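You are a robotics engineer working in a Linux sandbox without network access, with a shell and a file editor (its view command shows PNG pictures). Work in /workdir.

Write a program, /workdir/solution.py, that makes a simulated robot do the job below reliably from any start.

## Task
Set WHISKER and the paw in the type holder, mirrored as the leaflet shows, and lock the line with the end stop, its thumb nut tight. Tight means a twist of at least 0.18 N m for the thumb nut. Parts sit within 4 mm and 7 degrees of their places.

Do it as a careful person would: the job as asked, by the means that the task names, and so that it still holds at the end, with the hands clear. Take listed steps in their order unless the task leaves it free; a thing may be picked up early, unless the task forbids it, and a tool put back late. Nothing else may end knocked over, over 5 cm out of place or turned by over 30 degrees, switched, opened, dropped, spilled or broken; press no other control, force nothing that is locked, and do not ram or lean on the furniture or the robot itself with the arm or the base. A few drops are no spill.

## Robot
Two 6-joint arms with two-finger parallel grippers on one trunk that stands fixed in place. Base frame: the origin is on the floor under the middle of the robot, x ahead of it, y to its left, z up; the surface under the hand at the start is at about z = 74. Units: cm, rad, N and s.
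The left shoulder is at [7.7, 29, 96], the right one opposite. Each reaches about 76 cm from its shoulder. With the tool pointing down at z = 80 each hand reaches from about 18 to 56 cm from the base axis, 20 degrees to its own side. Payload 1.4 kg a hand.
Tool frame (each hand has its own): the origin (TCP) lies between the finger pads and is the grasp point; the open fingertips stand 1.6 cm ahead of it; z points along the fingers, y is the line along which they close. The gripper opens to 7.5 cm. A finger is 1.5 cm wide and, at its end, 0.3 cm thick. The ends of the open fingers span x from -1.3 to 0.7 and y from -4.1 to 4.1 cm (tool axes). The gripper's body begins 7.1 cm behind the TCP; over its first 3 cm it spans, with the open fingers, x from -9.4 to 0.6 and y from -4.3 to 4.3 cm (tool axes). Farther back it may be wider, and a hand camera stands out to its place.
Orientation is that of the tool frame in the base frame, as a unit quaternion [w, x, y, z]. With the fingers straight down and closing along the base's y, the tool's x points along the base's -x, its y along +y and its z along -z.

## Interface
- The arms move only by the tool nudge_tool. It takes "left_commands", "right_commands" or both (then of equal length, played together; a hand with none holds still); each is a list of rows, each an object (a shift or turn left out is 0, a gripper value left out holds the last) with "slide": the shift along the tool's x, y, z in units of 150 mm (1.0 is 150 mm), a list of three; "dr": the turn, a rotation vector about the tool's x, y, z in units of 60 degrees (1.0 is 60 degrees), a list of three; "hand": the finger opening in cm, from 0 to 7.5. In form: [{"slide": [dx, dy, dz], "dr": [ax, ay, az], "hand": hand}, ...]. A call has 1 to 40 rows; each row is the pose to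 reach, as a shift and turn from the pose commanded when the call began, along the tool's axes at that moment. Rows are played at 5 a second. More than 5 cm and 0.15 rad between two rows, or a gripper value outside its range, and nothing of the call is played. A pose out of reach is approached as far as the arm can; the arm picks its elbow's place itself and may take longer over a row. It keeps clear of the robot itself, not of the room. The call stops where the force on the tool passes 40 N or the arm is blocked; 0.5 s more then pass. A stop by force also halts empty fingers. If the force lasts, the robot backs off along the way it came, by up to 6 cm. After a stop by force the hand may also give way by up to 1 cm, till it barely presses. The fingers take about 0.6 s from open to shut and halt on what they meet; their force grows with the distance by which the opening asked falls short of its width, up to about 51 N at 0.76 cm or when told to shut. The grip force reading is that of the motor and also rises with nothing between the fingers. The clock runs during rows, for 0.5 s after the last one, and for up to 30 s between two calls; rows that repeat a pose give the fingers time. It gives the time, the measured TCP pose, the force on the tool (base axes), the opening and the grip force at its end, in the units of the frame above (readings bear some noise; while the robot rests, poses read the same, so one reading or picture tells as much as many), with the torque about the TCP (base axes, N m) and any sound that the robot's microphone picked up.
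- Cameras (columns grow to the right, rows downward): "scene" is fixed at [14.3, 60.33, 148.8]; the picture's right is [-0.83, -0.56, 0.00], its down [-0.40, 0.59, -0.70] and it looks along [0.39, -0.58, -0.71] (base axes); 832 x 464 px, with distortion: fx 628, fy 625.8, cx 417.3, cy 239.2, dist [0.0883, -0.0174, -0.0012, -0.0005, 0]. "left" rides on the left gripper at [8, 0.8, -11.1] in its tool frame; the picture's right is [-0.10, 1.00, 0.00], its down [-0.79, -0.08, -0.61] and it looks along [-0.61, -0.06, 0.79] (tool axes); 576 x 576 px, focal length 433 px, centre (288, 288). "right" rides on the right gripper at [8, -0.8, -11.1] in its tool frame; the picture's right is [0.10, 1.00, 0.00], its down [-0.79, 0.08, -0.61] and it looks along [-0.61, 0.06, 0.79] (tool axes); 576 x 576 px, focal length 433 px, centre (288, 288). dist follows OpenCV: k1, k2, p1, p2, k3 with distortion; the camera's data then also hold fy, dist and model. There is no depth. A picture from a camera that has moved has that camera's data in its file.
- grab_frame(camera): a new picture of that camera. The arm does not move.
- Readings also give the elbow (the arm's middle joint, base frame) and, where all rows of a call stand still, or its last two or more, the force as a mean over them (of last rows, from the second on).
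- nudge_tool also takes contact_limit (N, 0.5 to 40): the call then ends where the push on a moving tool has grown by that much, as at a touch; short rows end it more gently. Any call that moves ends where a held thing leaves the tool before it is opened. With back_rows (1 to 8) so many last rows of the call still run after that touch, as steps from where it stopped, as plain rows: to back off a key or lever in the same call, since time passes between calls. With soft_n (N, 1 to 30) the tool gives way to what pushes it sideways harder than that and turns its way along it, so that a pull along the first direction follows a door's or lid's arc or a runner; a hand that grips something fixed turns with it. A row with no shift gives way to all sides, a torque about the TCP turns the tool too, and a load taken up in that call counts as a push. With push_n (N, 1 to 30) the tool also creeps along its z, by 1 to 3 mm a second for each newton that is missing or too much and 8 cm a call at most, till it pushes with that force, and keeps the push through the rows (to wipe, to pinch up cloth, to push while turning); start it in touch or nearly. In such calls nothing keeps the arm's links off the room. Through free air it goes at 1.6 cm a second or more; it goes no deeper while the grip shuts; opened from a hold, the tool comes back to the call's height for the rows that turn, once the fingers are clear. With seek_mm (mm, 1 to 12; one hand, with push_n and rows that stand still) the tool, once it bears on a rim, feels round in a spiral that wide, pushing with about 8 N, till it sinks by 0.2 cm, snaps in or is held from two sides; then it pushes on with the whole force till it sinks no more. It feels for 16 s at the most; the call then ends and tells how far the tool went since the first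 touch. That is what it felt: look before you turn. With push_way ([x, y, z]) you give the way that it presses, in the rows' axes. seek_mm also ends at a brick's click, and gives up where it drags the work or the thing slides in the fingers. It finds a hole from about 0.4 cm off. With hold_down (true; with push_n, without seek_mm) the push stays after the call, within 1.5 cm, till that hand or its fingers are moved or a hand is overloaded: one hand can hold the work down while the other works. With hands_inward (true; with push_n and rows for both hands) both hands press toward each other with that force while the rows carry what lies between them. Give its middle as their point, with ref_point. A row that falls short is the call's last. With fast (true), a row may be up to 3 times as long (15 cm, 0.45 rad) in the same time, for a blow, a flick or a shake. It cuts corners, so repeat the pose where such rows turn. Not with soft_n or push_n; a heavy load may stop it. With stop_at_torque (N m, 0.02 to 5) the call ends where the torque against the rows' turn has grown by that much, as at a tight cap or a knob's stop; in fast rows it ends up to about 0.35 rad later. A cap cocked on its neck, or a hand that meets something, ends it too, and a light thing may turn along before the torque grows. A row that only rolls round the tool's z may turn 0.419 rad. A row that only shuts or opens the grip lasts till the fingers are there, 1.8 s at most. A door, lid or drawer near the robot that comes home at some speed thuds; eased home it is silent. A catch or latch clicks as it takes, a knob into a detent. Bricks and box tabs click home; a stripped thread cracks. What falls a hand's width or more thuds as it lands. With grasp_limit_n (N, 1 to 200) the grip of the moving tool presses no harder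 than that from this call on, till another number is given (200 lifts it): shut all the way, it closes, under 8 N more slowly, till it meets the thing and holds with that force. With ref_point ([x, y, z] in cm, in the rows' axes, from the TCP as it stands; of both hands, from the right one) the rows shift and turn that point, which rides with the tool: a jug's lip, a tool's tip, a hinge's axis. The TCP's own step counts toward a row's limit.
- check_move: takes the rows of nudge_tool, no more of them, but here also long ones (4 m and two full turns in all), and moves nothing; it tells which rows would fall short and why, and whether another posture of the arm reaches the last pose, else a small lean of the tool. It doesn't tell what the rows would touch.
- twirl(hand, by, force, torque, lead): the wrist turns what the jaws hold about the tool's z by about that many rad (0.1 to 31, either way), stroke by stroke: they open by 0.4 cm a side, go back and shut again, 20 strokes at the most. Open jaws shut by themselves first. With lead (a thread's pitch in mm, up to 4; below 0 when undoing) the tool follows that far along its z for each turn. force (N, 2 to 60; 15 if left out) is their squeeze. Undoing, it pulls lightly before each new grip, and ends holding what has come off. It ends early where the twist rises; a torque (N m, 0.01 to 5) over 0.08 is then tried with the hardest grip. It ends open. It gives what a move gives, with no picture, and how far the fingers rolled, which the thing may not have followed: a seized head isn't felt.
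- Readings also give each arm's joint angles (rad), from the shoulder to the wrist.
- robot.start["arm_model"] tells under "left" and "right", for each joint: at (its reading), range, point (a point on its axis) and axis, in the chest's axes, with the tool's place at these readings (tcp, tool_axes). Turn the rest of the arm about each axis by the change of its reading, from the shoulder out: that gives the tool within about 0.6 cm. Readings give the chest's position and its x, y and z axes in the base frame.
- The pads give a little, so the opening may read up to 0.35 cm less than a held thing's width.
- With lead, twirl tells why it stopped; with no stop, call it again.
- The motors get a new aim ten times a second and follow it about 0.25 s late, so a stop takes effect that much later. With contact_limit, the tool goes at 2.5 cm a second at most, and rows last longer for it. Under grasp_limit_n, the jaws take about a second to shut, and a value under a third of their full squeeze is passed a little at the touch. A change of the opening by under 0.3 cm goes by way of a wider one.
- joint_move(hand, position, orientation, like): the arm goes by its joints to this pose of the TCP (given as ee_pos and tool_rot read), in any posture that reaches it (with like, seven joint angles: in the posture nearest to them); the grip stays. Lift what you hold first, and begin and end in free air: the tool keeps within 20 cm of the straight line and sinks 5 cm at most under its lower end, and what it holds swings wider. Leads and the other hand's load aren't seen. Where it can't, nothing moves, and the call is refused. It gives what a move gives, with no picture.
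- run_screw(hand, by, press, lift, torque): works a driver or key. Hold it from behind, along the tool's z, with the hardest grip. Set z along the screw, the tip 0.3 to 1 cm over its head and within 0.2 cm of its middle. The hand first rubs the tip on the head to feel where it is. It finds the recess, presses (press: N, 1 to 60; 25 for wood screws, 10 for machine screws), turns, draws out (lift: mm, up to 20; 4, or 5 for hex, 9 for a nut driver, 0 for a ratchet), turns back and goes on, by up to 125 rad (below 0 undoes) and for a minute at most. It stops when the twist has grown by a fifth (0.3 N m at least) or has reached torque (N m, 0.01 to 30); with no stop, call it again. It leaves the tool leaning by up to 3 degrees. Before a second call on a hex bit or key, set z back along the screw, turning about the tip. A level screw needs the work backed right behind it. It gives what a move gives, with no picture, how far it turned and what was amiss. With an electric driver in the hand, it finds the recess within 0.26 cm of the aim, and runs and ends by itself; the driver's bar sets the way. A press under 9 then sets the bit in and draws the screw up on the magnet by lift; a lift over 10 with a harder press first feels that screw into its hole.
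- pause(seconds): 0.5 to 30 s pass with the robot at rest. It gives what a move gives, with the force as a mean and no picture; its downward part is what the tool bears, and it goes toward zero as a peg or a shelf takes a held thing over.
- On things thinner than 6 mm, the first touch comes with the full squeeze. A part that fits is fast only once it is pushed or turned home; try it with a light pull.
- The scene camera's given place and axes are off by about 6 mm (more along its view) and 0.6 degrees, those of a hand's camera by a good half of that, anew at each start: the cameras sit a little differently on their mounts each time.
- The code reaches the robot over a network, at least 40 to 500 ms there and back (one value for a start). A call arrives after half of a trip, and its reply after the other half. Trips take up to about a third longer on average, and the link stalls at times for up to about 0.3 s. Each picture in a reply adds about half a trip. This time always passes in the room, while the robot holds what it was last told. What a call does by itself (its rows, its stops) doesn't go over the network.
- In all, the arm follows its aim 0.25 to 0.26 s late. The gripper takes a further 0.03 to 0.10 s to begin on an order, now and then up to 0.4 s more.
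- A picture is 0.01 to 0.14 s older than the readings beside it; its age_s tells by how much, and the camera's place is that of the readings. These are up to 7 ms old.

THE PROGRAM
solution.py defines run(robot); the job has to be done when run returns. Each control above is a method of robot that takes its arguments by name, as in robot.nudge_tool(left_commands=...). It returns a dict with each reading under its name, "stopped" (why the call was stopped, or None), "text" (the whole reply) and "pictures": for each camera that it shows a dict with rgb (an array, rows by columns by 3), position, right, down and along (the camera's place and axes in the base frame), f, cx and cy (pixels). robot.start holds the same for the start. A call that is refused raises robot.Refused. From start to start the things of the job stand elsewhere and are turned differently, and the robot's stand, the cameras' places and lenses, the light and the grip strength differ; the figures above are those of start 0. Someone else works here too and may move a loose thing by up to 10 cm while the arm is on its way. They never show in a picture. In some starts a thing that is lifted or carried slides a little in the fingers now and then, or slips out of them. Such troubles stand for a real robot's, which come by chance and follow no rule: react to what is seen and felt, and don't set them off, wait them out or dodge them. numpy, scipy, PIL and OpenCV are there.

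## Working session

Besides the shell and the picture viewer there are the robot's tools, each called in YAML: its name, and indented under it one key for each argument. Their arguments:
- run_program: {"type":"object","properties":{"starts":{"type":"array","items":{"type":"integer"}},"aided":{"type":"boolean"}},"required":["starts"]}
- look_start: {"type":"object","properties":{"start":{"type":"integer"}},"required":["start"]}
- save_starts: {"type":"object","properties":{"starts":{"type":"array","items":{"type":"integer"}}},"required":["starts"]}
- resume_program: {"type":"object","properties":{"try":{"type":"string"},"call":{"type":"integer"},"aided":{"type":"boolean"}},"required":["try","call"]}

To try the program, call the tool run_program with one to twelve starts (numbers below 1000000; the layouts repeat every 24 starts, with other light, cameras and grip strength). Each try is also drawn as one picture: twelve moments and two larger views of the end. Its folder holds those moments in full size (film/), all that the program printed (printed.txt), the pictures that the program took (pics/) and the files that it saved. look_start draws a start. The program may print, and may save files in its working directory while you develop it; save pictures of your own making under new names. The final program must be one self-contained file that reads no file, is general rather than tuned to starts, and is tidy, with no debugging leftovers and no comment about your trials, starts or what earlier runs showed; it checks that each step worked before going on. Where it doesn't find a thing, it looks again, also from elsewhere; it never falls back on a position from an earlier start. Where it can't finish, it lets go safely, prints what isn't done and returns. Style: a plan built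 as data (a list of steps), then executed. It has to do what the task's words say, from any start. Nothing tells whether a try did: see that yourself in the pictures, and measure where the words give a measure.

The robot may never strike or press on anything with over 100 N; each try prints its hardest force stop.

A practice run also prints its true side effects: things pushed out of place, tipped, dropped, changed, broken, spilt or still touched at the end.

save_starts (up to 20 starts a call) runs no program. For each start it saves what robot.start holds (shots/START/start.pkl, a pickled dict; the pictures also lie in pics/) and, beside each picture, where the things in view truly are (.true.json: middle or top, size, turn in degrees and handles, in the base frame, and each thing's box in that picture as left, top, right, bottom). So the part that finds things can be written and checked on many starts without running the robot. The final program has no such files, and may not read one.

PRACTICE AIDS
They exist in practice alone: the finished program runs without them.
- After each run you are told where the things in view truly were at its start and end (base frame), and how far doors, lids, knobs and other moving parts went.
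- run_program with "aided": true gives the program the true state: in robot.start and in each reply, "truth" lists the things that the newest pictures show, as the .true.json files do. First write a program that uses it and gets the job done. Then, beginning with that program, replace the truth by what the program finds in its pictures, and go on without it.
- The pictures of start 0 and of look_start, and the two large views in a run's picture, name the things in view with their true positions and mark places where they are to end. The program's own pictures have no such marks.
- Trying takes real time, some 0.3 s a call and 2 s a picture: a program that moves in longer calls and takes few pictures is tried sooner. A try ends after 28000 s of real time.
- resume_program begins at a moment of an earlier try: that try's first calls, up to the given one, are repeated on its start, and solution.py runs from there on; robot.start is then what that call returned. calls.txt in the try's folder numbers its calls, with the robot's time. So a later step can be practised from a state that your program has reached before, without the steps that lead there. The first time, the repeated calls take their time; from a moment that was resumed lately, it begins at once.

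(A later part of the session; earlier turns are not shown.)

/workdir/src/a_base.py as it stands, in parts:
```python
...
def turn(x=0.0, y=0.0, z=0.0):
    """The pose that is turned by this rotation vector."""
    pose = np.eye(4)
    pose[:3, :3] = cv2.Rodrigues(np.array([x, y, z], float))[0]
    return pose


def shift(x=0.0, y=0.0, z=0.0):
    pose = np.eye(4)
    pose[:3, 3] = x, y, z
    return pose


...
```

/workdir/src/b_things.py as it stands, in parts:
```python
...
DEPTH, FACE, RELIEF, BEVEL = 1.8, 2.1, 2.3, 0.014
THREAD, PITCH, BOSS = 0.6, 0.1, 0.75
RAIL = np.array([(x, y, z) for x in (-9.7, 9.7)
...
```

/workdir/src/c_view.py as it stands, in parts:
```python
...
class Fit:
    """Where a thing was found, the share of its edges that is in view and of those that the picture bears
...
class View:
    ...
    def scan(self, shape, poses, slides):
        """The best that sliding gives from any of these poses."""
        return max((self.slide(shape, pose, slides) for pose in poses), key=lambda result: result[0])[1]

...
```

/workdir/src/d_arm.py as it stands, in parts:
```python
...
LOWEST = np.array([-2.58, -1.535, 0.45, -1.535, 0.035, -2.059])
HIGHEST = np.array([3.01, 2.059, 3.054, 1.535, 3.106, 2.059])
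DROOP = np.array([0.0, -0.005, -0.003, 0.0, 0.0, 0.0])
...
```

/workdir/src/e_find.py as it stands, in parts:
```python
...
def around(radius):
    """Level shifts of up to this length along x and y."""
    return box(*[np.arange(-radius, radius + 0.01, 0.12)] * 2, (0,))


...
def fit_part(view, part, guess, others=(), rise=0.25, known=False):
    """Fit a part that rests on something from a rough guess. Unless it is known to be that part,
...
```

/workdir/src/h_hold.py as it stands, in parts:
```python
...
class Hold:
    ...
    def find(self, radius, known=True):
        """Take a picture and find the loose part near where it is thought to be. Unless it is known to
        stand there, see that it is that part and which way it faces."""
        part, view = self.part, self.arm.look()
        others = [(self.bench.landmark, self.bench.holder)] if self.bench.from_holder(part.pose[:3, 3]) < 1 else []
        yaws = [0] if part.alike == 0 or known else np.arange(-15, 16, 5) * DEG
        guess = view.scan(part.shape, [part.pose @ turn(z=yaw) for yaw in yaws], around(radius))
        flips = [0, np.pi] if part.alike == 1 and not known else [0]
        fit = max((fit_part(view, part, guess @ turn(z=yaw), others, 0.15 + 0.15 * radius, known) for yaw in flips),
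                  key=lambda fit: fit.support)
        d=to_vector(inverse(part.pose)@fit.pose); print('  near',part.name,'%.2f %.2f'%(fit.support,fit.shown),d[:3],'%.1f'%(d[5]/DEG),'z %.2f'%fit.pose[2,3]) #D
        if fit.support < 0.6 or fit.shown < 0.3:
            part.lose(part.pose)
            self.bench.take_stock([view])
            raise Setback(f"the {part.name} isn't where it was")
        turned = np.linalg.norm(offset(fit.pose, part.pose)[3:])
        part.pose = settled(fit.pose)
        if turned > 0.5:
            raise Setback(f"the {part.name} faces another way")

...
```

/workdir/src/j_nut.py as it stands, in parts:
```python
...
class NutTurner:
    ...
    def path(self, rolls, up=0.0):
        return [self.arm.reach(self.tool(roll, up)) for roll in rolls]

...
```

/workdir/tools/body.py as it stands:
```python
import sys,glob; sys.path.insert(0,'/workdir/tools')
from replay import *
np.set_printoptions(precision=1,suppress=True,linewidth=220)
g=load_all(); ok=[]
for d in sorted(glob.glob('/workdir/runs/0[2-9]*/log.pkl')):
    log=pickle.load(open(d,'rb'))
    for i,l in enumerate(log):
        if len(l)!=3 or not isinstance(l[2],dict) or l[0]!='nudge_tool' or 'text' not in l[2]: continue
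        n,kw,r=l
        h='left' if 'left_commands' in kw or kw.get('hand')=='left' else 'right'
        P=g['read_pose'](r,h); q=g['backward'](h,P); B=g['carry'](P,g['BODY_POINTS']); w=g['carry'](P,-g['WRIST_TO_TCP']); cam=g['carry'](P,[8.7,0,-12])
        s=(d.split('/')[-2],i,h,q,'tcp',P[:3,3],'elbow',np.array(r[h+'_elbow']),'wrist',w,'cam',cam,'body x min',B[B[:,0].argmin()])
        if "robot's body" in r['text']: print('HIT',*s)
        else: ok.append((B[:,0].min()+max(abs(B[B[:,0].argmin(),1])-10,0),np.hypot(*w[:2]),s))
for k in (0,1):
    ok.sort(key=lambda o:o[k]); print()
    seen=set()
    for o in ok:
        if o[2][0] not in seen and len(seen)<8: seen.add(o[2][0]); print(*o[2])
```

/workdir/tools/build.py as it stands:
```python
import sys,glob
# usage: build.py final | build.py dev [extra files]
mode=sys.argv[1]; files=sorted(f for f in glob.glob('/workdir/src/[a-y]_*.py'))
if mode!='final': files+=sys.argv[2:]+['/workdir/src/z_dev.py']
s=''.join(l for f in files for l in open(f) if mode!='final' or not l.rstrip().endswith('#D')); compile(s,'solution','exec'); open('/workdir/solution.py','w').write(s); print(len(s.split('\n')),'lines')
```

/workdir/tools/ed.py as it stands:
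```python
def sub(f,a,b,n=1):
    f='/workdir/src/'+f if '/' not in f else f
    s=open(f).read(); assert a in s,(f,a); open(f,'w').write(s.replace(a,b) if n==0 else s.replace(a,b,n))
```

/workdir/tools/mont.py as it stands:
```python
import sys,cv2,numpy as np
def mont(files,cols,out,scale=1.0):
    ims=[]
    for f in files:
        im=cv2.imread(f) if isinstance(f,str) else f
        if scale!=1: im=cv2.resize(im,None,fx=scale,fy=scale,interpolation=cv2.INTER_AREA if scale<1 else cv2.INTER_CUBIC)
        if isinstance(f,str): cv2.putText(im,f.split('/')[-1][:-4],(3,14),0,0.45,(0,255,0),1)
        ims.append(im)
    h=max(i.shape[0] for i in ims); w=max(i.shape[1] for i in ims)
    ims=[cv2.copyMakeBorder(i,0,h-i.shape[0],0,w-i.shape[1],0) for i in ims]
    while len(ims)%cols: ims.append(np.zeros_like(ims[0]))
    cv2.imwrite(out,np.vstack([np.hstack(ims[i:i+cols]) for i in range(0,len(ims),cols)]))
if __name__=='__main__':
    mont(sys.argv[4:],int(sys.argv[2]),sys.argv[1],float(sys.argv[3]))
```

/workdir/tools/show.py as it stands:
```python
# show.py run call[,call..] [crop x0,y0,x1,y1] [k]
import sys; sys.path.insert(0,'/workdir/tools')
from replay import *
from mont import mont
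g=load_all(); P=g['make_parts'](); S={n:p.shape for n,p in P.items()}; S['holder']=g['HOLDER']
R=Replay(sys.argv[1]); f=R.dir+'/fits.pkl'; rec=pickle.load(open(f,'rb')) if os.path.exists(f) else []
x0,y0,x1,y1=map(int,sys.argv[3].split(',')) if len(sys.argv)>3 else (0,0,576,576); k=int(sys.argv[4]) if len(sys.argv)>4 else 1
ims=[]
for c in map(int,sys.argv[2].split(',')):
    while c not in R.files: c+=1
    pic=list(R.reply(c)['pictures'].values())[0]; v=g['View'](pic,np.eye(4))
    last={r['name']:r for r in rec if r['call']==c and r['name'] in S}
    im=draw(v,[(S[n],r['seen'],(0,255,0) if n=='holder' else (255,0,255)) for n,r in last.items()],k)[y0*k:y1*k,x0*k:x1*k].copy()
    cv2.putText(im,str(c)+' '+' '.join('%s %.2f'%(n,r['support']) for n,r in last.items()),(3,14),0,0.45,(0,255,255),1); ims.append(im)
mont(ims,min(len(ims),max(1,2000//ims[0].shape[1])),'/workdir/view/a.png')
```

View /workdir/view/a.png

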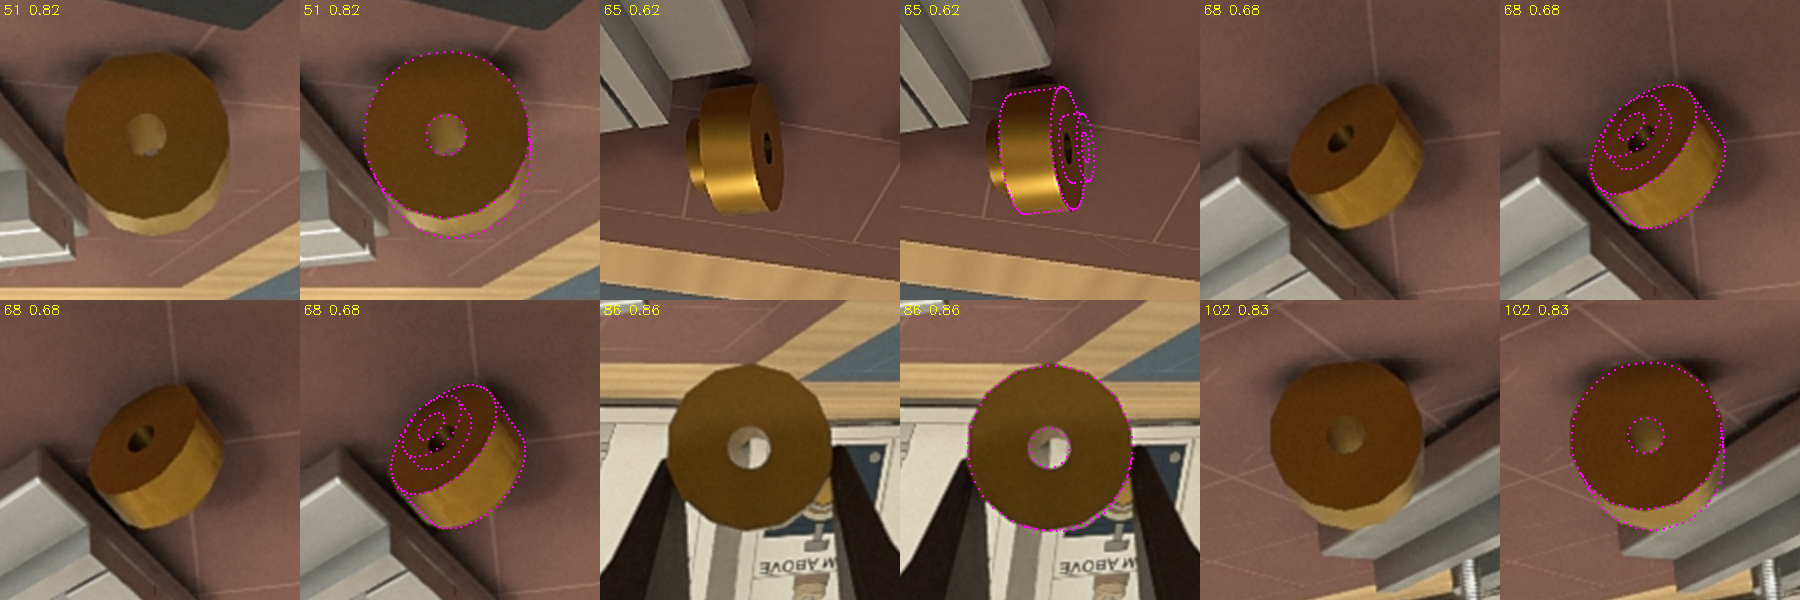

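```bash
cd /workdir && cat > /tmp/e1.py <<'E'
import sys; sys.path.insert(0,'/workdir/tools')
from ed import sub
sub('src/b_things.py','THREAD, PITCH, BOSS = 0.6, 0.1, 0.75','THREAD, PITCH, BOSS = 0.6, 0.1, 0.8')
sub('src/d_arm.py','HIGHEST = np.array([3.01,','HIGHEST = np.array([1.2,')
sub('src/h_hold.py','''        guess = view.scan(part.shape, [part.pose @ turn(z=yaw) for yaw in yaws], around(radius))
        flips = [0, np.pi] if part.alike == 1 and not known else [0]
        fit = max((fit_part(view, part, guess @ turn(z=yaw), others, 0.15 + 0.15 * radius, known) for yaw in flips),
                  key=lambda fit: fit.support)
''','''        flips = [0, np.pi] if part.alike == 1 and not known else [0]
        fit = Fit(part.pose)
        for up in radius * np.array([0, 0.4, -0.4, 0.8, -0.8]):
            guess = view.scan(part.shape, [shift(z=up) @ part.pose @ turn(z=yaw) for yaw in yaws], around(radius))
            for yaw in flips:
                rival = fit_part(view, part, guess @ turn(z=yaw), others, 0.15 + 0.15 * radius, known)
                fit = rival if rival.support > fit.support + 0.06 * abs(up) else fit
            if fit.support > 0.75:
                break
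''')
sub('src/h_hold.py','if fit.support < 0.6 or fit.shown < 0.3:','if fit.support < (0.45 if others and known else 0.6) or fit.shown < 0.3:')
E
cat tools/ed.py; python3 /tmp/e1.py && python3 tools/build.py dev
```

```text
def sub(f,a,b,n=1):
    f='/workdir/src/'+f if '/' not in f else f
    s=open(f).read(); assert a in s,(f,a); open(f,'w').write(s.replace(a,b) if n==0 else s.replace(a,b,n))
2275 lines
```

run_program:
  starts: [50,57]
  aided: true

```text
start 50: the program ran to its end; ended at 1785 s after 820 calls; force stops 0; side effects: none; picture: runs/039_start50/film.png
truly, at the start (base frame, cm): type holder middle [53.7, -9.7, 76.0], turned -85.0 degrees; brass w type middle [46.6, 20.0, 75.1], turned -87.0 degrees; brass h type middle [37.2, -14.1, 75.1], turned -49.0 degrees; brass i type middle [36.5, 10.4, 75.1], turned -90.0 degrees; brass s type middle [33.2, -12.9, 75.1], turned 63.0 degrees; brass k type middle [27.2, 5.8, 75.1], turned 42.0 degrees; brass e type middle [40.1, 21.7, 75.1], turned 37.0 degrees; brass r type middle [57.7, 21.8, 75.1], turned 176.0 degrees; brass paw type middle [38.1, 2.8, 75.1], turned 113.0 degrees; end stop middle [30.2, 25.1, 74.7], turned -92.0 degrees; thumb nut middle [36.1, -5.6, 74.8], turned 128.0 degrees; collar middle [30.3, -27.8, 74.8], turned 110.0 degrees; purse middle [38.1, -27.8, 74.9], turned -86.0 degrees; key case middle [45.4, -27.8, 74.9], turned -95.0 degrees; black leather ring middle [39.8, 34.0, 74.6], turned -90.0 degrees; steel pommel middle [47.3, 33.5, 74.6], turned -90.0 degrees
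truly, at the end (base frame, cm): type holder middle [45.5, -7.3, 76.0], turned -47.0 degrees; brass w type middle [50.5, -12.5, 76.3], turned -47.0 degrees; brass h type middle [49.1, -11.1, 76.3], turned -47.0 degrees; brass i type middle [48.1, -10.1, 76.3], turned -47.0 degrees; brass s type middle [47.3, -9.2, 76.3], turned 133.0 degrees; brass k type middle [46.3, -8.1, 76.3], turned -47.0 degrees; brass e type middle [45.3, -7.1, 76.3], turned -47.0 degrees; brass r type middle [44.3, -6.0, 76.3], turned -47.0 degrees; brass paw type middle [43.1, -4.8, 76.3], turned -47.0 degrees; end stop middle [40.8, -2.2, 75.9], turned -47.0 degrees; thumb nut middle [40.3, -1.7, 77.4], turned 113.0 degrees; order box right front ear middle [33.0, -42.7, 74.1], turned to -0.0 degrees (shut 90.0, open 0.0); collar middle [30.3, -27.8, 74.8], turned 110.0 degrees; order box right side middle [33.0, -53.9, 74.1], turned to 0.0 degrees (shut 90.0, open 0.0); purse middle [38.1, -27.8, 74.9], turned -86.0 degrees; red leather ring middle [39.8, 40.5, 74.6], turned -90.0 degrees
truly, parts that move: order box right front ear turns from 90 (shut) to 0 (open) degrees: -0 at the start, -0 to -0 on the way, -0 at the end; order box right side turns from 90 (shut) to 0 (open) degrees: 0 at the start, 0 to 0 on the way, 0 at the end; order box wall top turns from 90 (shut) to 0 (open) degrees: -0 at the start, -0 to -0 on the way, -0 at the end; order box inner wall turns from 90 (shut) to 0 (open) degrees: -0 at the start, -0 to -0 on the way, -0 at the end
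280 the left arm fell short of a pose; 345 the paw isn't in the hand as it should be; 359 the paw isn't where it was; 470 the holder isn't where it was; 506 the holder isn't where it was; 538 the holder isn't where it was; 572 the holder isn't where it was; 608 the holder isn't where it was; 647 the holder isn't where it was; done: the line is set and locked

start 57: the program ran to its end; ended at 1106 s after 571 calls; force stops 0; side effects: none; picture: runs/039_start57/film.png
truly, at the start (base frame, cm): type holder middle [66.0, 21.7, 76.0], turned 62.0 degrees; brass w type middle [50.9, 16.5, 75.1], turned -4.0 degrees; brass h type middle [50.9, 28.4, 75.1], turned 101.0 degrees; brass i type middle [41.5, 14.2, 75.1], turned 97.0 degrees; brass s type middle [48.9, 3.4, 75.1], turned -150.0 degrees; brass k type middle [46.3, 35.6, 75.1], turned -23.0 degrees; brass e type middle [49.8, 20.8, 75.1], turned 149.0 degrees; brass r type middle [45.3, 27.1, 75.1], turned -85.0 degrees; brass paw type middle [63.7, 0.6, 75.1], turned -148.0 degrees; end stop middle [50.1, -5.0, 74.7], turned 77.0 degrees; thumb nut middle [55.3, 1.0, 74.8], turned 73.0 degrees; order box right side middle [48.0, -43.9, 74.1], turned to 0.0 degrees (shut 90.0, open 0.0); order box right front ear middle [48.0, -32.7, 74.1], turned to -0.0 degrees (shut 90.0, open 0.0); order box right back ear middle [48.0, -55.0, 74.1], turned to 0.0 degrees (shut 90.0, open 0.0); black leather ring middle [47.3, 50.5, 74.6], turned -90.0 degrees; black leather ring middle [54.8, 44.0, 74.6], turned -90.0 degrees
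truly, at the end (base frame, cm): type holder middle [49.3, 16.3, 76.0], turned -12.0 degrees; brass w type middle [56.3, 14.8, 76.3], turned -12.0 degrees; brass h type middle [54.4, 15.2, 76.3], turned -12.0 degrees; brass i type middle [53.0, 15.5, 76.3], turned -12.0 degrees; brass s type middle [51.8, 15.8, 76.3], turned 168.0 degrees; brass k type middle [50.3, 16.1, 76.3], turned -12.0 degrees; brass e type middle [48.9, 16.4, 76.3], turned -12.0 degrees; brass r type middle [47.5, 16.6, 76.3], turned -11.0 degrees; brass paw type middle [45.7, 17.0, 76.3], turned -12.0 degrees; end stop middle [42.7, 17.6, 75.9], turned -11.0 degrees; thumb nut middle [41.8, 17.8, 77.4], turned 113.0 degrees; black leather ring middle [47.3, 50.5, 74.6], turned -90.0 degrees; order box right side middle [48.0, -43.9, 74.1], turned to 0.0 degrees (shut 90.0, open 0.0); order box right front ear middle [48.0, -32.7, 74.1], turned to -0.0 degrees (shut 90.0, open 0.0); order box right back ear middle [48.0, -55.0, 74.1], turned to 0.0 degrees (shut 90.0, open 0.0); beige leather ring middle [48.8, 57.0, 74.6], turned -90.0 degrees
truly, parts that move: order box right side turns from 90 (shut) to 0 (open) degrees: 0 at the start, 0 to 0 on the way, 0 at the end; order box right front ear turns from 90 (shut) to 0 (open) degrees: -0 at the start, -0 to -0 on the way, -0 at the end; order box right back ear turns from 90 (shut) to 0 (open) degrees: 0 at the start, 0 to 0 on the way, 0 at the end; order box inner wall turns from 90 (shut) to 0 (open) degrees: -0 at the start, -0 to -0 on the way, -0 at the end
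433 the thumb nut isn't where it was; done: the line is set and locked
```

```bash
cd /workdir && awk '/^@2[5-9][0-9] /,/^@5[1-9][0-9] /' runs/039_start50/out.txt | cut -c1-210 | head -190
```

```text
@263 set the R type t=554
@263 fetch R t=554
route R 7.0 n 42 left tilt 15 skew 0 q -180 [55.95 20.81] [27.14 -4.17]
  near R 0.78 1.00 [-0.77 -0.69  0.25] -1.0 z 74.25
  near R 0.81 1.00 [-0.27 -0.2   0.34] -0.1 z 74.59
  down [-0.18  0.06  0.07] q2 1.08
  down [-0.19  0.02  0.01] q2 1.08
  down [ 0.24 -0.03 -0.06] q2 1.05
  down [ 0.06  0.02 -0.06] q2 1.05
   hold 0.90 0.67 [0.09 0.02 0.14] 1.6
   !! 280 None ["left hand out of reach, approached as far as the arm can: row 2 (row 2: the arm would meet the robot's body; short by 1.3 cm and 0.035 rad)", "left joints allow a turn about the tool's z of: [2
set the R type: the left arm fell short of a pose
SETBACK
@280 set the R type t=597
  put 0.6 [ 0.21 -0.03  0.39]
  near R 0.92 1.00 [ 0.04 -0.05  0.04] -0.4 z 74.61
@295 fetch R t=624
route R 4.8 n 0 right tilt 15 skew 0 q -180 [48.08  2.34] True
  near R 0.92 1.00 [0.09 0.3  0.  ] -0.6 z 74.00
  near R 0.94 1.00 [-0.07  0.09  0.06] 0.1 z 74.07
  down [-0.73 -0.45 -0.56] q2 0.98
  down [-0.07 -0.11  0.03] q2 0.93
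   hold 0.89 0.63 [-0.04 -0.04  0.02] 0.8
   hold 0.87 0.62 [0.08 0.01 0.08] 0.3 | holder 0.78 4.9 [0. 0. 0.] | at [-0.3  -0.48  3.44] [-3.1 -0.  -1.1] | err [-0.09 -0.24 -0.01]
   hold 0.88 0.62 [0.03 0.   0.02] 0.1 | holder 0.77 4.2 [-0.21  0.03 -0.16] | at [-0.85  0.02  3.36] [-0.1 -0.2 -0.1] | err [-0.27 -0.07  0.01]
   hold 0.92 0.62 [ 0.    0.   -0.01] 0.1 | holder 0.75 4.6 [-0.16 -0.   -0.01] | at [-1.13 -0.19  2.56] [-0.6 -0.2 -0.2] | err [-0.2  -0.05  0.01]
   hold 0.92 0.65 [ 0.02  0.01 -0.12] 2.7 | holder 0.76 4.0 [ 0.04 -0.02  0.  ] | at [-1.16  0.06  2.88] [-0.1  2.6  0.3] | err [-0.08 -0.07  0.13]
   hold 0.92 0.65 [-0.02 -0.01 -0.02] 0.1 | holder 0.74 4.7 [-0.16 -0.01 -0.03] | at [-1.15 -0.4   2.6 ] [-0.8 -0.  -0.4] | err [-0.17 -0.04  0.15]
   hold 0.96 0.65 [-0.09 -0.   -0.1 ] 0.3 | holder 0.76 4.1 [-0.03 -0.04 -0.06] | at [-1.17 -0.26  1.6 ] [-0.  -0.   0.1] | err [-0.04 -0.04  0.05]
   hold 0.95 0.65 [-0.02  0.02 -0.02] 0.4 | holder 0.77 4.1 [-0.    0.06  0.02] | at [-1.19 -0.23  1.47] [-0.3  0.1  0.1] | err [-0.13 -0.08  0.12]
   hold 0.95 0.65 [-0.04  0.01 -0.06] 0.4 | holder 0.71 3.6 [ 0.15 -0.04  0.11] | at [-1.18  0.11  1.89] [0.3 0.3 0. ] | err [-0.03 -0.09  0.04]
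   hold 0.88 0.55 [-0.23 -0.03 -0.16] 1.2 | holder 0.68 3.7 [0.11 0.03 0.05] | at [-1.15 -0.04  0.48] [-0.2  0.1 -0.2] | err [-0.22 -0.05  0.03]
   hold 0.91 0.49 [-0.13 -0.01 -0.1 ] 0.8 | holder 0.66 3.8 [-0.05  0.01 -0.01] | at [-1.06 -0.03  0.08] [-0.2 -0.1 -0.2] | err [-0.2  -0.11 -0.07]
   hold 0.97 0.37 [-0.09 -0.01 -0.08] 0.2 | holder 0.71 4.4 [ 0.23 -0.08 -0.08] | at [-0.16 -0.08  0.16] [-0.7  1.6  0.4] | err [-0.22 -0.14  0.01]
  SET R 0.89 0.80 [-0.08 -0.03 -0.05] [-1.04 -0.12  0.61] | err [-0.07 -0.01 -0.  ]
@335 set the paw type t=705
@335 fetch paw t=705
route paw 0.5 n 0 right tilt 0 skew 0 q 0 [36.75  2.22] True
  near paw 0.93 1.00 [ 0.53 -0.19  0.2 ] -0.2 z 74.20
  near paw 0.96 1.00 [-0.02  0.03 -0.09] 0.4 z 74.11
  down [-0.21 -0.31 -0.38] q2 1.31
  down [ 0.02 -0.02  0.13] q2 1.30
hold 0.27 0.63 [-0.2  -0.04 -0.18] 0.4 1.83
set the paw type: the paw isn't in the hand as it should be
SETBACK
@345 set the paw type t=725
   !! 346 stopped in row 1 (right hand): the held thing left the tool; the commanded pose is now the measured one ["right joints allow a turn about the tool's z of: [3.316, -0.873]", 'stopped in row 1 (right ha
  put 0.6 [ 0.17  0.15 -0.17]
  near paw 0.26 1.00 [-0.5  -0.71  0.07] 2.9 z 73.88
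set the paw type: the paw isn't where it was
SETBACK
@359 set the paw type t=753
@366 fetch paw t=763
   fallen [('0.84', 90), ('0.71', 90), ('0.60', 90), ('0.59', 90), ('0.53', 180)]
  study paw [33.65  0.55 74.  ] 3 0.84 ('lean 90', array([33.69,  0.94, 75.13]))
righting paw 9.5 n 1 left lean 90 -> 0 tilt 49 skew 0 [34.84  0.83] [31.83  4.61]
  near paw 0.96 1.00 [-0.1  -0.35 -0.41] -0.0 z 75.24
  near paw 0.92 1.00 [ 0.07  0.02 -0.18] 0.1 z 75.22
  down [ 0.3   0.05 -0.02] q2 2.28
  down [ 0.4  -0.03 -0.02] q2 2.27
  down [ 0.27 -0.17  0.  ] q2 2.27
   hold 0.98 0.62 [-0.02  0.12 -0.09] 4.7
  put 0.6 [ 0.27 -0.2   0.72]
  near paw 0.88 1.00 [-0.04  0.08  0.11] 0.5 z 74.91
@398 fetch paw t=848
route paw 0.5 n 0 right tilt 0 skew 0 q -180 [32.05  4.33] True
  near paw 0.94 1.00 [ 0.43 -0.15  0.16] -2.2 z 74.16
  near paw 0.96 1.00 [-0.06 -0.01  0.01] 0.2 z 74.17
  down [0.12 0.02 0.27] q2 1.57
  down [0.05 0.06 0.05] q2 1.57
   hold 0.97 0.56 [-0.11 -0.03 -0.01] 0.9
   hold 0.95 0.55 [0.01 0.02 0.01] 0.3 | holder 0.74 3.5 [0. 0. 0.] | at [-0.58  0.12  5.44] [ 1.4 -0.6 -1.3] | err [-0.19 -0.03 -0.01]
   hold 0.95 0.55 [0.01 0.02 0.01] 0.4 | holder 0.71 4.0 [-0.29  0.09  0.07] | at [-0.94 -0.19  3.15] [-0.1  0.4 -0. ] | err [-0.28 -0.04  0.1 ]
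   hold 0.95 0.56 [0.02 0.03 0.01] 0.5 | holder 0.67 3.4 [-0.15  0.03  0.04] | at [-1.12 -0.21  1.76] [-0.1  0.2  0.1] | err [-0.17 -0.05  0.01]
   hold 0.93 0.55 [ 0.04 -0.02  0.04] 0.4 | holder 0.73 3.3 [-0.02 -0.05  0.05] | at [-1.27 -0.05  1.32] [-0.3  0.  -0.1] | err [-0.1  -0.09  0.07]
   hold 0.95 0.56 [ 0.01  0.02 -0.  ] 0.4 | holder 0.71 3.3 [0.07 0.03 0.02] | at [-1.3  -0.2   1.49] [-0.2  0.1  0.2] | err [-0.07 -0.02  0.04]
   hold 0.94 0.56 [0.01 0.02 0.01] 0.4 | holder 0.73 3.3 [ 0.13 -0.06  0.02] | at [-1.2  -0.12  1.61] [-0.1  0.1  0.2] | err [ 0.04 -0.08  0.06]
   hold 0.89 0.53 [ 0.03 -0.01  0.04] 0.2 | holder 0.72 3.4 [ 0.06  0.05 -0.04] | at [-1.08  0.03  0.76] [-0.2 -0.1  0. ] | err [-0.06 -0.02  0.01]
   hold 0.90 0.48 [-0.04 -0.   -0.03] 0.4 | holder 0.73 3.3 [-0.02 -0.03  0.04] | at [-1.17 -0.06  0.1 ] [-0.1  0.1  0. ] | err [-0.08 -0.03  0.05]
   hold 0.89 0.47 [-0.07 -0.01 -0.06] 0.5 | holder 0.73 3.3 [-0.17  0.04 -0.03] | at [-1.11 -0.06  0.08] [-0. -0. -0.] | err [-0.08 -0.11  0.03]
   hold 0.92 0.37 [-0.05 -0.   -0.05] 0.1 | holder 0.74 3.7 [ 0.4  -0.08  0.13] | at [-0.09 -0.05  0.02] [-0.2  1.5  0.6] | err [-0.13 -0.08 -0.03]
  SET paw 0.94 0.74 [-0.04 -0.02 -0.01] [-1.26  0.26  0.16] | err [-0.08 -0.05  0.04]
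@436 set the end stop over the stud t=926
@436 fetch end stop t=926
route end stop 1.9 n 0 left tilt 15 skew 0 q 0 [27.98 23.77] True
  near end stop 0.88 1.00 [-0.63  0.77  0.2 ] -1.0 z 74.20
  near end stop 0.86 1.00 [-0.13  0.12  0.11] 0.2 z 74.31
  down [0.09 0.03 0.03] q2 2.51
   hold 0.82 0.62 [ 0.05  0.   -0.09] 1.0
   hold 0.90 0.62 [ 0.03  0.01 -0.04] 0.2 | holder 0.55 3.3 [0. 0. 0.] | at [ 0.05 -0.22  4.83] [ 1.1 -2.4 -2.6] | err [ 0.17  0.01 -0.07]
   hold 0.92 0.62 [ 0.04 -0.   -0.03] 0.3 | holder 0.52 2.9 [0.04 0.1  0.14] | at [-0.35 -0.14  4.17] [0.1 0.4 0.1] | err [ 0.06 -0.05 -0.03]
   hold 0.86 0.62 [ 0.01 -0.    0.  ] 0.3 | holder 0.51 2.9 [-0.02 -0.01 -0.  ] | at [-0.38 -0.16  4.14] [ 0.   0.6 -0.1] | err [ 0.09  0.01 -0.06]
   hold 0.87 0.62 [ 0.02 -0.01 -0.03] 0.1 | holder 0.53 2.9 [0.   0.04 0.06] | at [-0.02  0.03  4.32] [-0.3  0.3  0.3] | err [ 0.04  0.03 -0.08]
   refit 0.46 2.85
   hold 0.88 0.62 [ 0.03  0.   -0.03] 0.2 | holder 0.59 2.6 [ 0.02 -0.08 -0.01] | at [-0.43  0.06  3.25] [ 0.6  2.4 -0.5] | err [ 0.06 -0.05 -0.05]
   hold 0.90 0.62 [ 0.03 -0.    0.01] 0.5 | holder 0.53 2.6 [-0.05  0.   -0.04] | at [-0.25 -0.01  3.58] [ 0.1  0.2 -0.1] | err [ 0.09  0.01 -0.02]
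   hold 0.82 0.62 [-0.02  0.    0.03] 0.3 | holder 0.54 2.6 [ 0.02  0.06 -0.02] | at [ 0.08 -0.31  3.35] [-0.1 -0.   0.4] | err [ 0.06 -0.1  -0.05]
   hold 0.92 0.62 [ 0.02 -0.   -0.04] 0.3 | holder 0.56 2.6 [-0.01  0.05  0.  ] | at [-0.28 -0.12  3.26] [-0.   0.4 -0.1] | err [ 0.07 -0.1  -0.04]
   hold 0.81 0.62 [ 0.04 -0.   -0.04] 0.1 | holder 0.58 2.6 [ 0.02 -0.02  0.05] | at [0.24 0.29 2.75] [-0.  -0.4 -0.1] | err [ 0.17  0.   -0.05]
   refit 0.48 2.55
   hold 0.92 0.62 [ 0.03 -0.   -0.03] 0.2 | holder 0.49 2.8 [-0.02 -0.13 -0.09] | at [-0.01  0.1   2.6 ] [-0.9 -2.7  0.7] | err [ 0.13  0.04 -0.1 ]
   hold 0.79 0.62 [-0.05  0.01  0.04] 0.3 | holder 0.48 2.8 [-0.06 -0.04  0.06] | at [-0.02 -0.11  2.03] [ 0.8 -0.7 -0.5] | err [ 0.17  0.04 -0.17]
   refit 0.38 2.47
   no holder 0.42 2.54 0.49
set the end stop over the stud: the holder isn't where it was
SETBACK
@470 set the end stop over the stud t=1001
  put 0.6 [-0.15 -0.38  0.13]
  near end stop 0.93 1.00 [-0.02 -0.15 -0.02] -0.7 z 74.14
@485 fetch end stop t=1031
route end stop 1.7 n 0 left tilt 15 skew 0 q 0 [44.85  4.4 ] True
  near end stop 0.95 1.00 [-0.    0.11  0.08] 0.1 z 74.08
  near end stop 0.96 1.00 [ 0.02  0.05 -0.02] 0.1 z 74.06
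  down [-0.03 -0.25  0.47] q2 1.46
  down [ 0.07 -0.24  0.14] q2 1.46
  down [-0.2  -0.07 -0.11] q2 1.47
   hold 0.98 0.58 [-0.01 -0.01  0.05] 0.4
   hold 0.97 0.58 [ 0.01  0.   -0.02] 0.1 | holder 0.58 3.0 [0. 0. 0.] | at [-0.17 -0.1   4.56] [ 1.  -0.9 -0.9] | err [ 0.16  0.06 -0.14]
   hold 0.89 0.59 [-0.02  0.   -0.12] 0.4 | holder 0.57 3.0 [0.07 0.08 0.02] | at [-0.23 -0.28  4.26] [-0.   0.4 -0. ] | err [ 0.03 -0.05 -0.04]
   hold 0.95 0.59 [ 0.04 -0.01 -0.07] 0.3 | holder 0.52 2.9 [-0.03 -0.05 -0.03] | at [-0.01 -0.15  3.7 ] [ 0.2 -0.  -0.1] | err [ 0.12 -0.07 -0.1 ]
   hold 0.83 0.59 [-0.01  0.    0.01] 0.2 | holder 0.50 2.7 [0.03 0.01 0.02] | at [ 0.07 -0.14  2.01] [ 0.  -0.2 -0.2] | err [ 0.12  0.   -0.09]
   refit 0.45 2.69
   no holder 0.46 2.56 0.45
set the end stop over the stud: the holder isn't where it was
SETBACK
@506 set the end stop over the stud t=1071
  put 0.6 [ 0.26 -0.1   0.12]
  near end stop 0.90 1.00 [0.07 0.03 0.  ] -0.5 z 74.18
@520 fetch end stop t=1098
```

```bash
cd /workdir && python3 tools/body.py | grep 039; python3 tools/show.py 039_start50 468,470,506 && awk '/^@5[1-9][0-9] /,0' runs/039_start50/out.txt | grep -v down | cut -c1-170 | tail -75
```

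```text
HIT 039_start50 280 left [1.1 0.6 1.7 0.6 1.9 0.9] tcp [27.3 -5.  79.7] elbow [ 14.6  14.8 117.4] wrist [25.9 -5.  96.8] cam [15.1 -4.1 88.1] body x min [12.8 -3.9 88.7]
039_start50 281 left [1.1 0.6 1.7 0.6 1.9 1. ] tcp [27.4 -5.3 79.8] elbow [ 14.6  14.8 117.4] wrist [25.8 -5.2 97. ] cam [15.2 -4.4 88.1] body x min [12.8 -4.2 88.6]
039_start50 385 left [ 1.   0.6  2.3 -0.4  2.3  0.7] tcp [34.1  0.2 76.4] elbow [ 14.8  15.7 117.9] wrist [23.7  1.3 90.1] cam [19.3  1.5 76.9] body x min [17.1  1.7 76.1]
   refit 0.42 2.22
   no holder 0.46 2.65 0.44
set the end stop over the stud: the holder isn't where it was
SETBACK
@647 set the end stop over the stud t=1335
  put 0.6 [ 0.19 -0.18  0.07]
  near end stop 0.96 1.00 [ 0.    0.01 -0.1 ] -0.3 z 74.01
@662 fetch end stop t=1365
route end stop 0.6 n 0 right tilt 0 skew 0 q 0 [34.26  1.39] True
  near end stop 0.87 1.00 [-0.37  0.19  0.12] -0.2 z 74.12
  near end stop 0.95 1.00 [-0.    0.01  0.03] 0.3 z 74.15
   hold 0.87 0.50 [0.17 0.01 0.03] 1.3
   hold 0.83 0.50 [ 0.03  0.02 -0.04] 0.3 | holder 0.69 4.4 [0. 0. 0.] | at [-0.22  0.24  5.5 ] [ 2.1 -1.  -1.1] | err [-0.02  0.25  0.1 ]
   refit 0.60 3.01
   hold 0.88 0.51 [-0.   -0.03  0.01] 0.1 | holder 0.62 3.0 [-0.19  0.13  0.09] | at [ 0.34 -0.18  4.57] [-0.3 -0.5  0.1] | err [0.04 0.02 0.07]
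   hold 0.84 0.50 [ 0.01  0.02 -0.02] 0.2 | holder 0.62 3.0 [-0.09  0.01 -0.04] | at [0.05 0.11 3.8 ] [ 0.1  0.1 -0.4] | err [0.04 0.04 0.1 ]
   hold 0.84 0.50 [-0.02  0.01  0.03] 0.2 | holder 0.67 2.4 [ 0.24 -0.05  0.09] | at [-0.18 -0.2   3.16] [-1.   0.4  0.3] | err [ 0.01 -0.05  0.06]
   hold 0.83 0.51 [-0.06 -0.04  0.12] 0.3 | holder 0.68 2.5 [ 0.06 -0.01 -0.01] | at [-0.03 -0.19  3.13] [-0.5 -0.3  0.1] | err [ 0.02 -0.04  0.13]
   hold 0.84 0.50 [-0.02  0.02  0.01] 0.2 | holder 0.59 2.6 [-0.17  0.01 -0.03] | at [ 0.07 -0.11  3.36] [-0.1 -0.3  0.2] | err [ 0.06 -0.04  0.16]
   hold 0.81 0.50 [ 0.    0.02 -0.02] 0.3 | holder 0.70 2.5 [-0.1   0.04 -0.02] | at [0.08 0.28 2.93] [ 0.7  0.4 -0.2] | err [ 0.01 -0.01  0.13]
   hold 0.82 0.50 [ 0.01  0.02 -0.02] 0.3 | holder 0.71 2.6 [ 0.   -0.01  0.01] | at [0.04 0.28 2.91] [ 1.2  0.4 -0.2] | err [0.04 0.07 0.11]
   hold 0.83 0.50 [ 0.01  0.01 -0.02] 0.3 | holder 0.71 2.5 [-0.01 -0.02  0.01] | at [-0.03  0.27  2.92] [ 1.8  0.2 -0.3] | err [-0.03  0.06  0.12]
   hold 0.83 0.50 [ 0.    0.01 -0.  ] 0.2 | holder 0.70 2.6 [ 0.17 -0.03  0.08] | at [-0.13  0.54  2.92] [1.2 0.  0.3] | err [0.03 0.05 0.12]
   hold 0.88 0.51 [-0.02 -0.03  0.03] 0.1 | holder 0.70 3.0 [-0.08  0.09 -0.02] | at [-0.14 -0.04  3.47] [-0.2 -0.5  0. ] | err [ 0.06 -0.03  0.17]
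   hold 0.80 0.50 [-0.03 -0.    0.02] 0.3 | holder 0.68 2.5 [-0.04 -0.08 -0.01] | at [-0.16  0.08  2.36] [ 0.2 -0.2 -0.1] | err [-0.03  0.02  0.06]
   hold 0.75 0.48 [-0.05  0.03  0.07] 0.6 | holder 0.55 2.6 [ 0.03 -0.02 -0.01] | at [-0.1  -0.02  0.42] [0.3 0.  0.1] | err [ 0.1  -0.01  0.12]
  SET end stop 0.91 0.71 [-0.23 -0.01  0.13] [ 0.39 -0.12 -0.08] | err [-0.03 -0.    0.13]
@708 put the thumb nut on the stud t=1467
@708 fetch thumb nut t=1467
route thumb nut 0.0 n 0 right tilt 0 skew 0 q 0 [34.37 -6.  ] True
  near thumb nut 0.93 1.00 [ 0.74 -0.06  0.03] 0.0 z 74.03
  near thumb nut 0.91 1.00 [-0.02 -0.15 -0.1 ] -0.0 z 73.93
   hold 0.97 0.61 [ 0.04  0.04 -0.03] 0.2
   hold 0.96 0.61 [ 0.03  0.01 -0.04] 0.2 | holder 0.74 4.1 [0. 0. 0.] | at [0.66 0.7  4.62] [ 1.9  0.3 -1.8] | err [0.07 0.57 0.32]
   hold 0.94 0.61 [-0.03  0.    0.03] 0.4 | holder 0.78 2.8 [0.4  0.12 0.08] | at [-0.33 -0.21  2.81] [-0.6 -0.4  0. ] | err [-0.23  0.12  0.21]
   hold 0.91 0.61 [-0.02  0.    0.02] 0.2 | holder 0.78 2.8 [-0.16 -0.06 -0.04] | at [ 0.   -0.08  2.27] [0.2 0.1 0.1] | err [-0.04  0.11  0.17]
   hold 0.96 0.61 [-0.02  0.    0.03] 0.4 | holder 0.77 2.8 [-0.16  0.06 -0.05] | at [0.04 0.12 1.  ] [ 0.2  0.1 -0.2] | err [0.08 0.1  0.2 ]
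   hold 0.95 0.61 [-0.03  0.    0.01] 1.3 | holder 0.79 2.8 [ 0.    0.07 -0.02] | at [-0.04  0.03  0.8 ] [ 0.1  0.1 -0.3] | err [-0.01  0.01  0.2 ]
   hold 0.93 0.61 [-0.03  0.    0.01] 1.1 | holder 0.79 2.9 [ 0.1  -0.03 -0.02] | at [0.01 0.02 0.8 ] [-0.2  0.1 -0.1] | err [ 0.04 -0.    0.2 ]
  SET thumb nut 0.94 0.75 [-0.01  0.06  0.14] [-0.94  0.36  0.  ] | err [0.03 0.04 0.14]
@734 tighten the thumb nut t=1514
  nut 0.90 [-0.31  0.62  0.08] [-0.31  0.62  0.08] {'thumb nut': ([41.0, -1.6, 78.0], 139.0), 'type holder': ([46.1, -7.3, 76.0], -48.0)}
  nut 0.87 [ 0.01 -0.2  -0.1 ] [ 0.01 -0.2  -0.1 ] {'thumb nut': ([41.0, -1.6, 78.0], 139.0), 'type holder': ([46.1, -7.3, 76.0], -48.0)}
  nut 0.92 [-0.24  0.12 -0.09] [-0.38 -0.31 -0.19] {'thumb nut': ([40.7, -1.8, 77.9], -74.0), 'type holder': ([45.9, -7.4, 76.0], -47.0)}
  nut 0.92 [-0.17  0.21 -0.  ] [-0.31 -0.36 -0.2 ] {'thumb nut': ([40.7, -1.8, 77.9], 74.0), 'type holder': ([45.9, -7.4, 76.0], -47.0)}
  nut 0.92 [-0.18  0.22  0.  ] [-0.31 -0.2  -0.19] {'thumb nut': ([40.7, -1.7, 77.8], -137.0), 'type holder': ([45.9, -7.4, 76.0], -47.0)}
  nut 0.91 [-0.2   0.17 -0.1 ] [-0.51 -0.34 -0.29] {'thumb nut': ([40.5, -1.8, 77.8], 13.0), 'type holder': ([45.8, -7.4, 76.0], -46.0)}
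  nut 0.88 [-0.28  0.18 -0.07] [-0.62 -0.35 -0.36] {'thumb nut': ([40.4, -1.9, 77.7], 163.0), 'type holder': ([45.8, -7.4, 76.0], -46.0)}
  nut 0.92 [-0.13  0.07  0.  ] [-0.52 -0.33 -0.35] {'thumb nut': ([40.4, -1.8, 77.6], -45.0), 'type holder': ([45.7, -7.3, 76.0], -46.0)}
  nut 0.92 [-0.3   0.22 -0.11] [-0.62 -0.18 -0.46] {'thumb nut': ([40.4, -1.7, 77.6], 104.0), 'type holder': ([45.7, -7.3, 76.0], -47.0)}
  nut 0.96 [-0.27  0.33 -0.04] [-0.54 -0.04 -0.51] {'thumb nut': ([40.5, -1.6, 77.5], -106.0), 'type holder': ([45.7, -7.2, 76.0], -47.0)}
  nut 0.89 [-0.16  0.13 -0.03] [-0.56 -0.07 -0.54] {'thumb nut': ([40.5, -1.6, 77.5], 44.0), 'type holder': ([45.7, -7.2, 76.0], -47.0)}
  nut 0.90 [-0.21  0.16 -0.07] [-0.77 -0.27 -0.61] {'thumb nut': ([40.2, -1.8, 77.4], -166.0), 'type holder': ([45.6, -7.3, 76.0], -46.0)}
    twist 0.10 [-0.16, 0.14, 0.0] [1.1, 1.6, 11.0] 2.54
    twist 0.10 [-0.11, -0.06, 0.09] [0.2, -0.6, 11.3] 2.54
    twist 0.11 [-0.41, 0.3, 0.02] [2.2, 3.7, 11.1] 2.54
    twist 0.10 [-0.42, 0.07, 0.04] [-0.5, -0.1, 9.9] 2.54
    twist 0.10 [-0.18, -0.08, 0.1] [-2.8, -0.8, 9.2] 2.54
    twist 0.15 [-0.4, 0.31, 0.01] [2.1, 2.7, 11.3] 2.54
    twist 0.19 [-0.31, 0.22, 0.1] [0.6, 0.8, 11.4] 2.54
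    twist 0.21 [-0.23, 0.14, 0.16] [1.5, 1.5, 11.0] 2.54
    twist 0.32 [-0.18, 0.18, 0.26] [-0.5, -1.2, 11.3] 2.54
    twist 0.40 [-0.18, 0.37, 0.42] [1.5, -1.5, 10.3] 2.54
@816 check the line t=1776
  END W 0.84 [0.04 0.06 0.03] [0.27 0.53 0.01]
  END H 0.88 [0.01 0.03 0.01] [ 0.24  1.13 -0.  ]
  END I 0.84 [0.02 0.02 0.  ] [ 0.07  0.7  -0.8 ]
  END S 0.81 [ 0.05  0.01 -0.02] [ 0.06 -0.03  0.4 ]
  END K 0.78 [-0.01  0.01  0.  ] [ 0.12  0.66 -0.29]
  END E 0.93 [ 0.01  0.01 -0.03] [-0.16  0.02 -0.05]
  END R 0.86 [-0.04  0.02 -0.01] [-0.1   0.5  -0.09]
  END paw 0.93 [-0.07  0.02  0.03] [-0.15  0.79 -0.31]
  END end stop 0.94 [0.16 0.02 0.02] [ 0.58 -0.14  0.41]
  END thumb nut 0.98 [-0.19  0.04  0.  ] [-0.26  1.11  0.  ]
done: the line is set and locked
```

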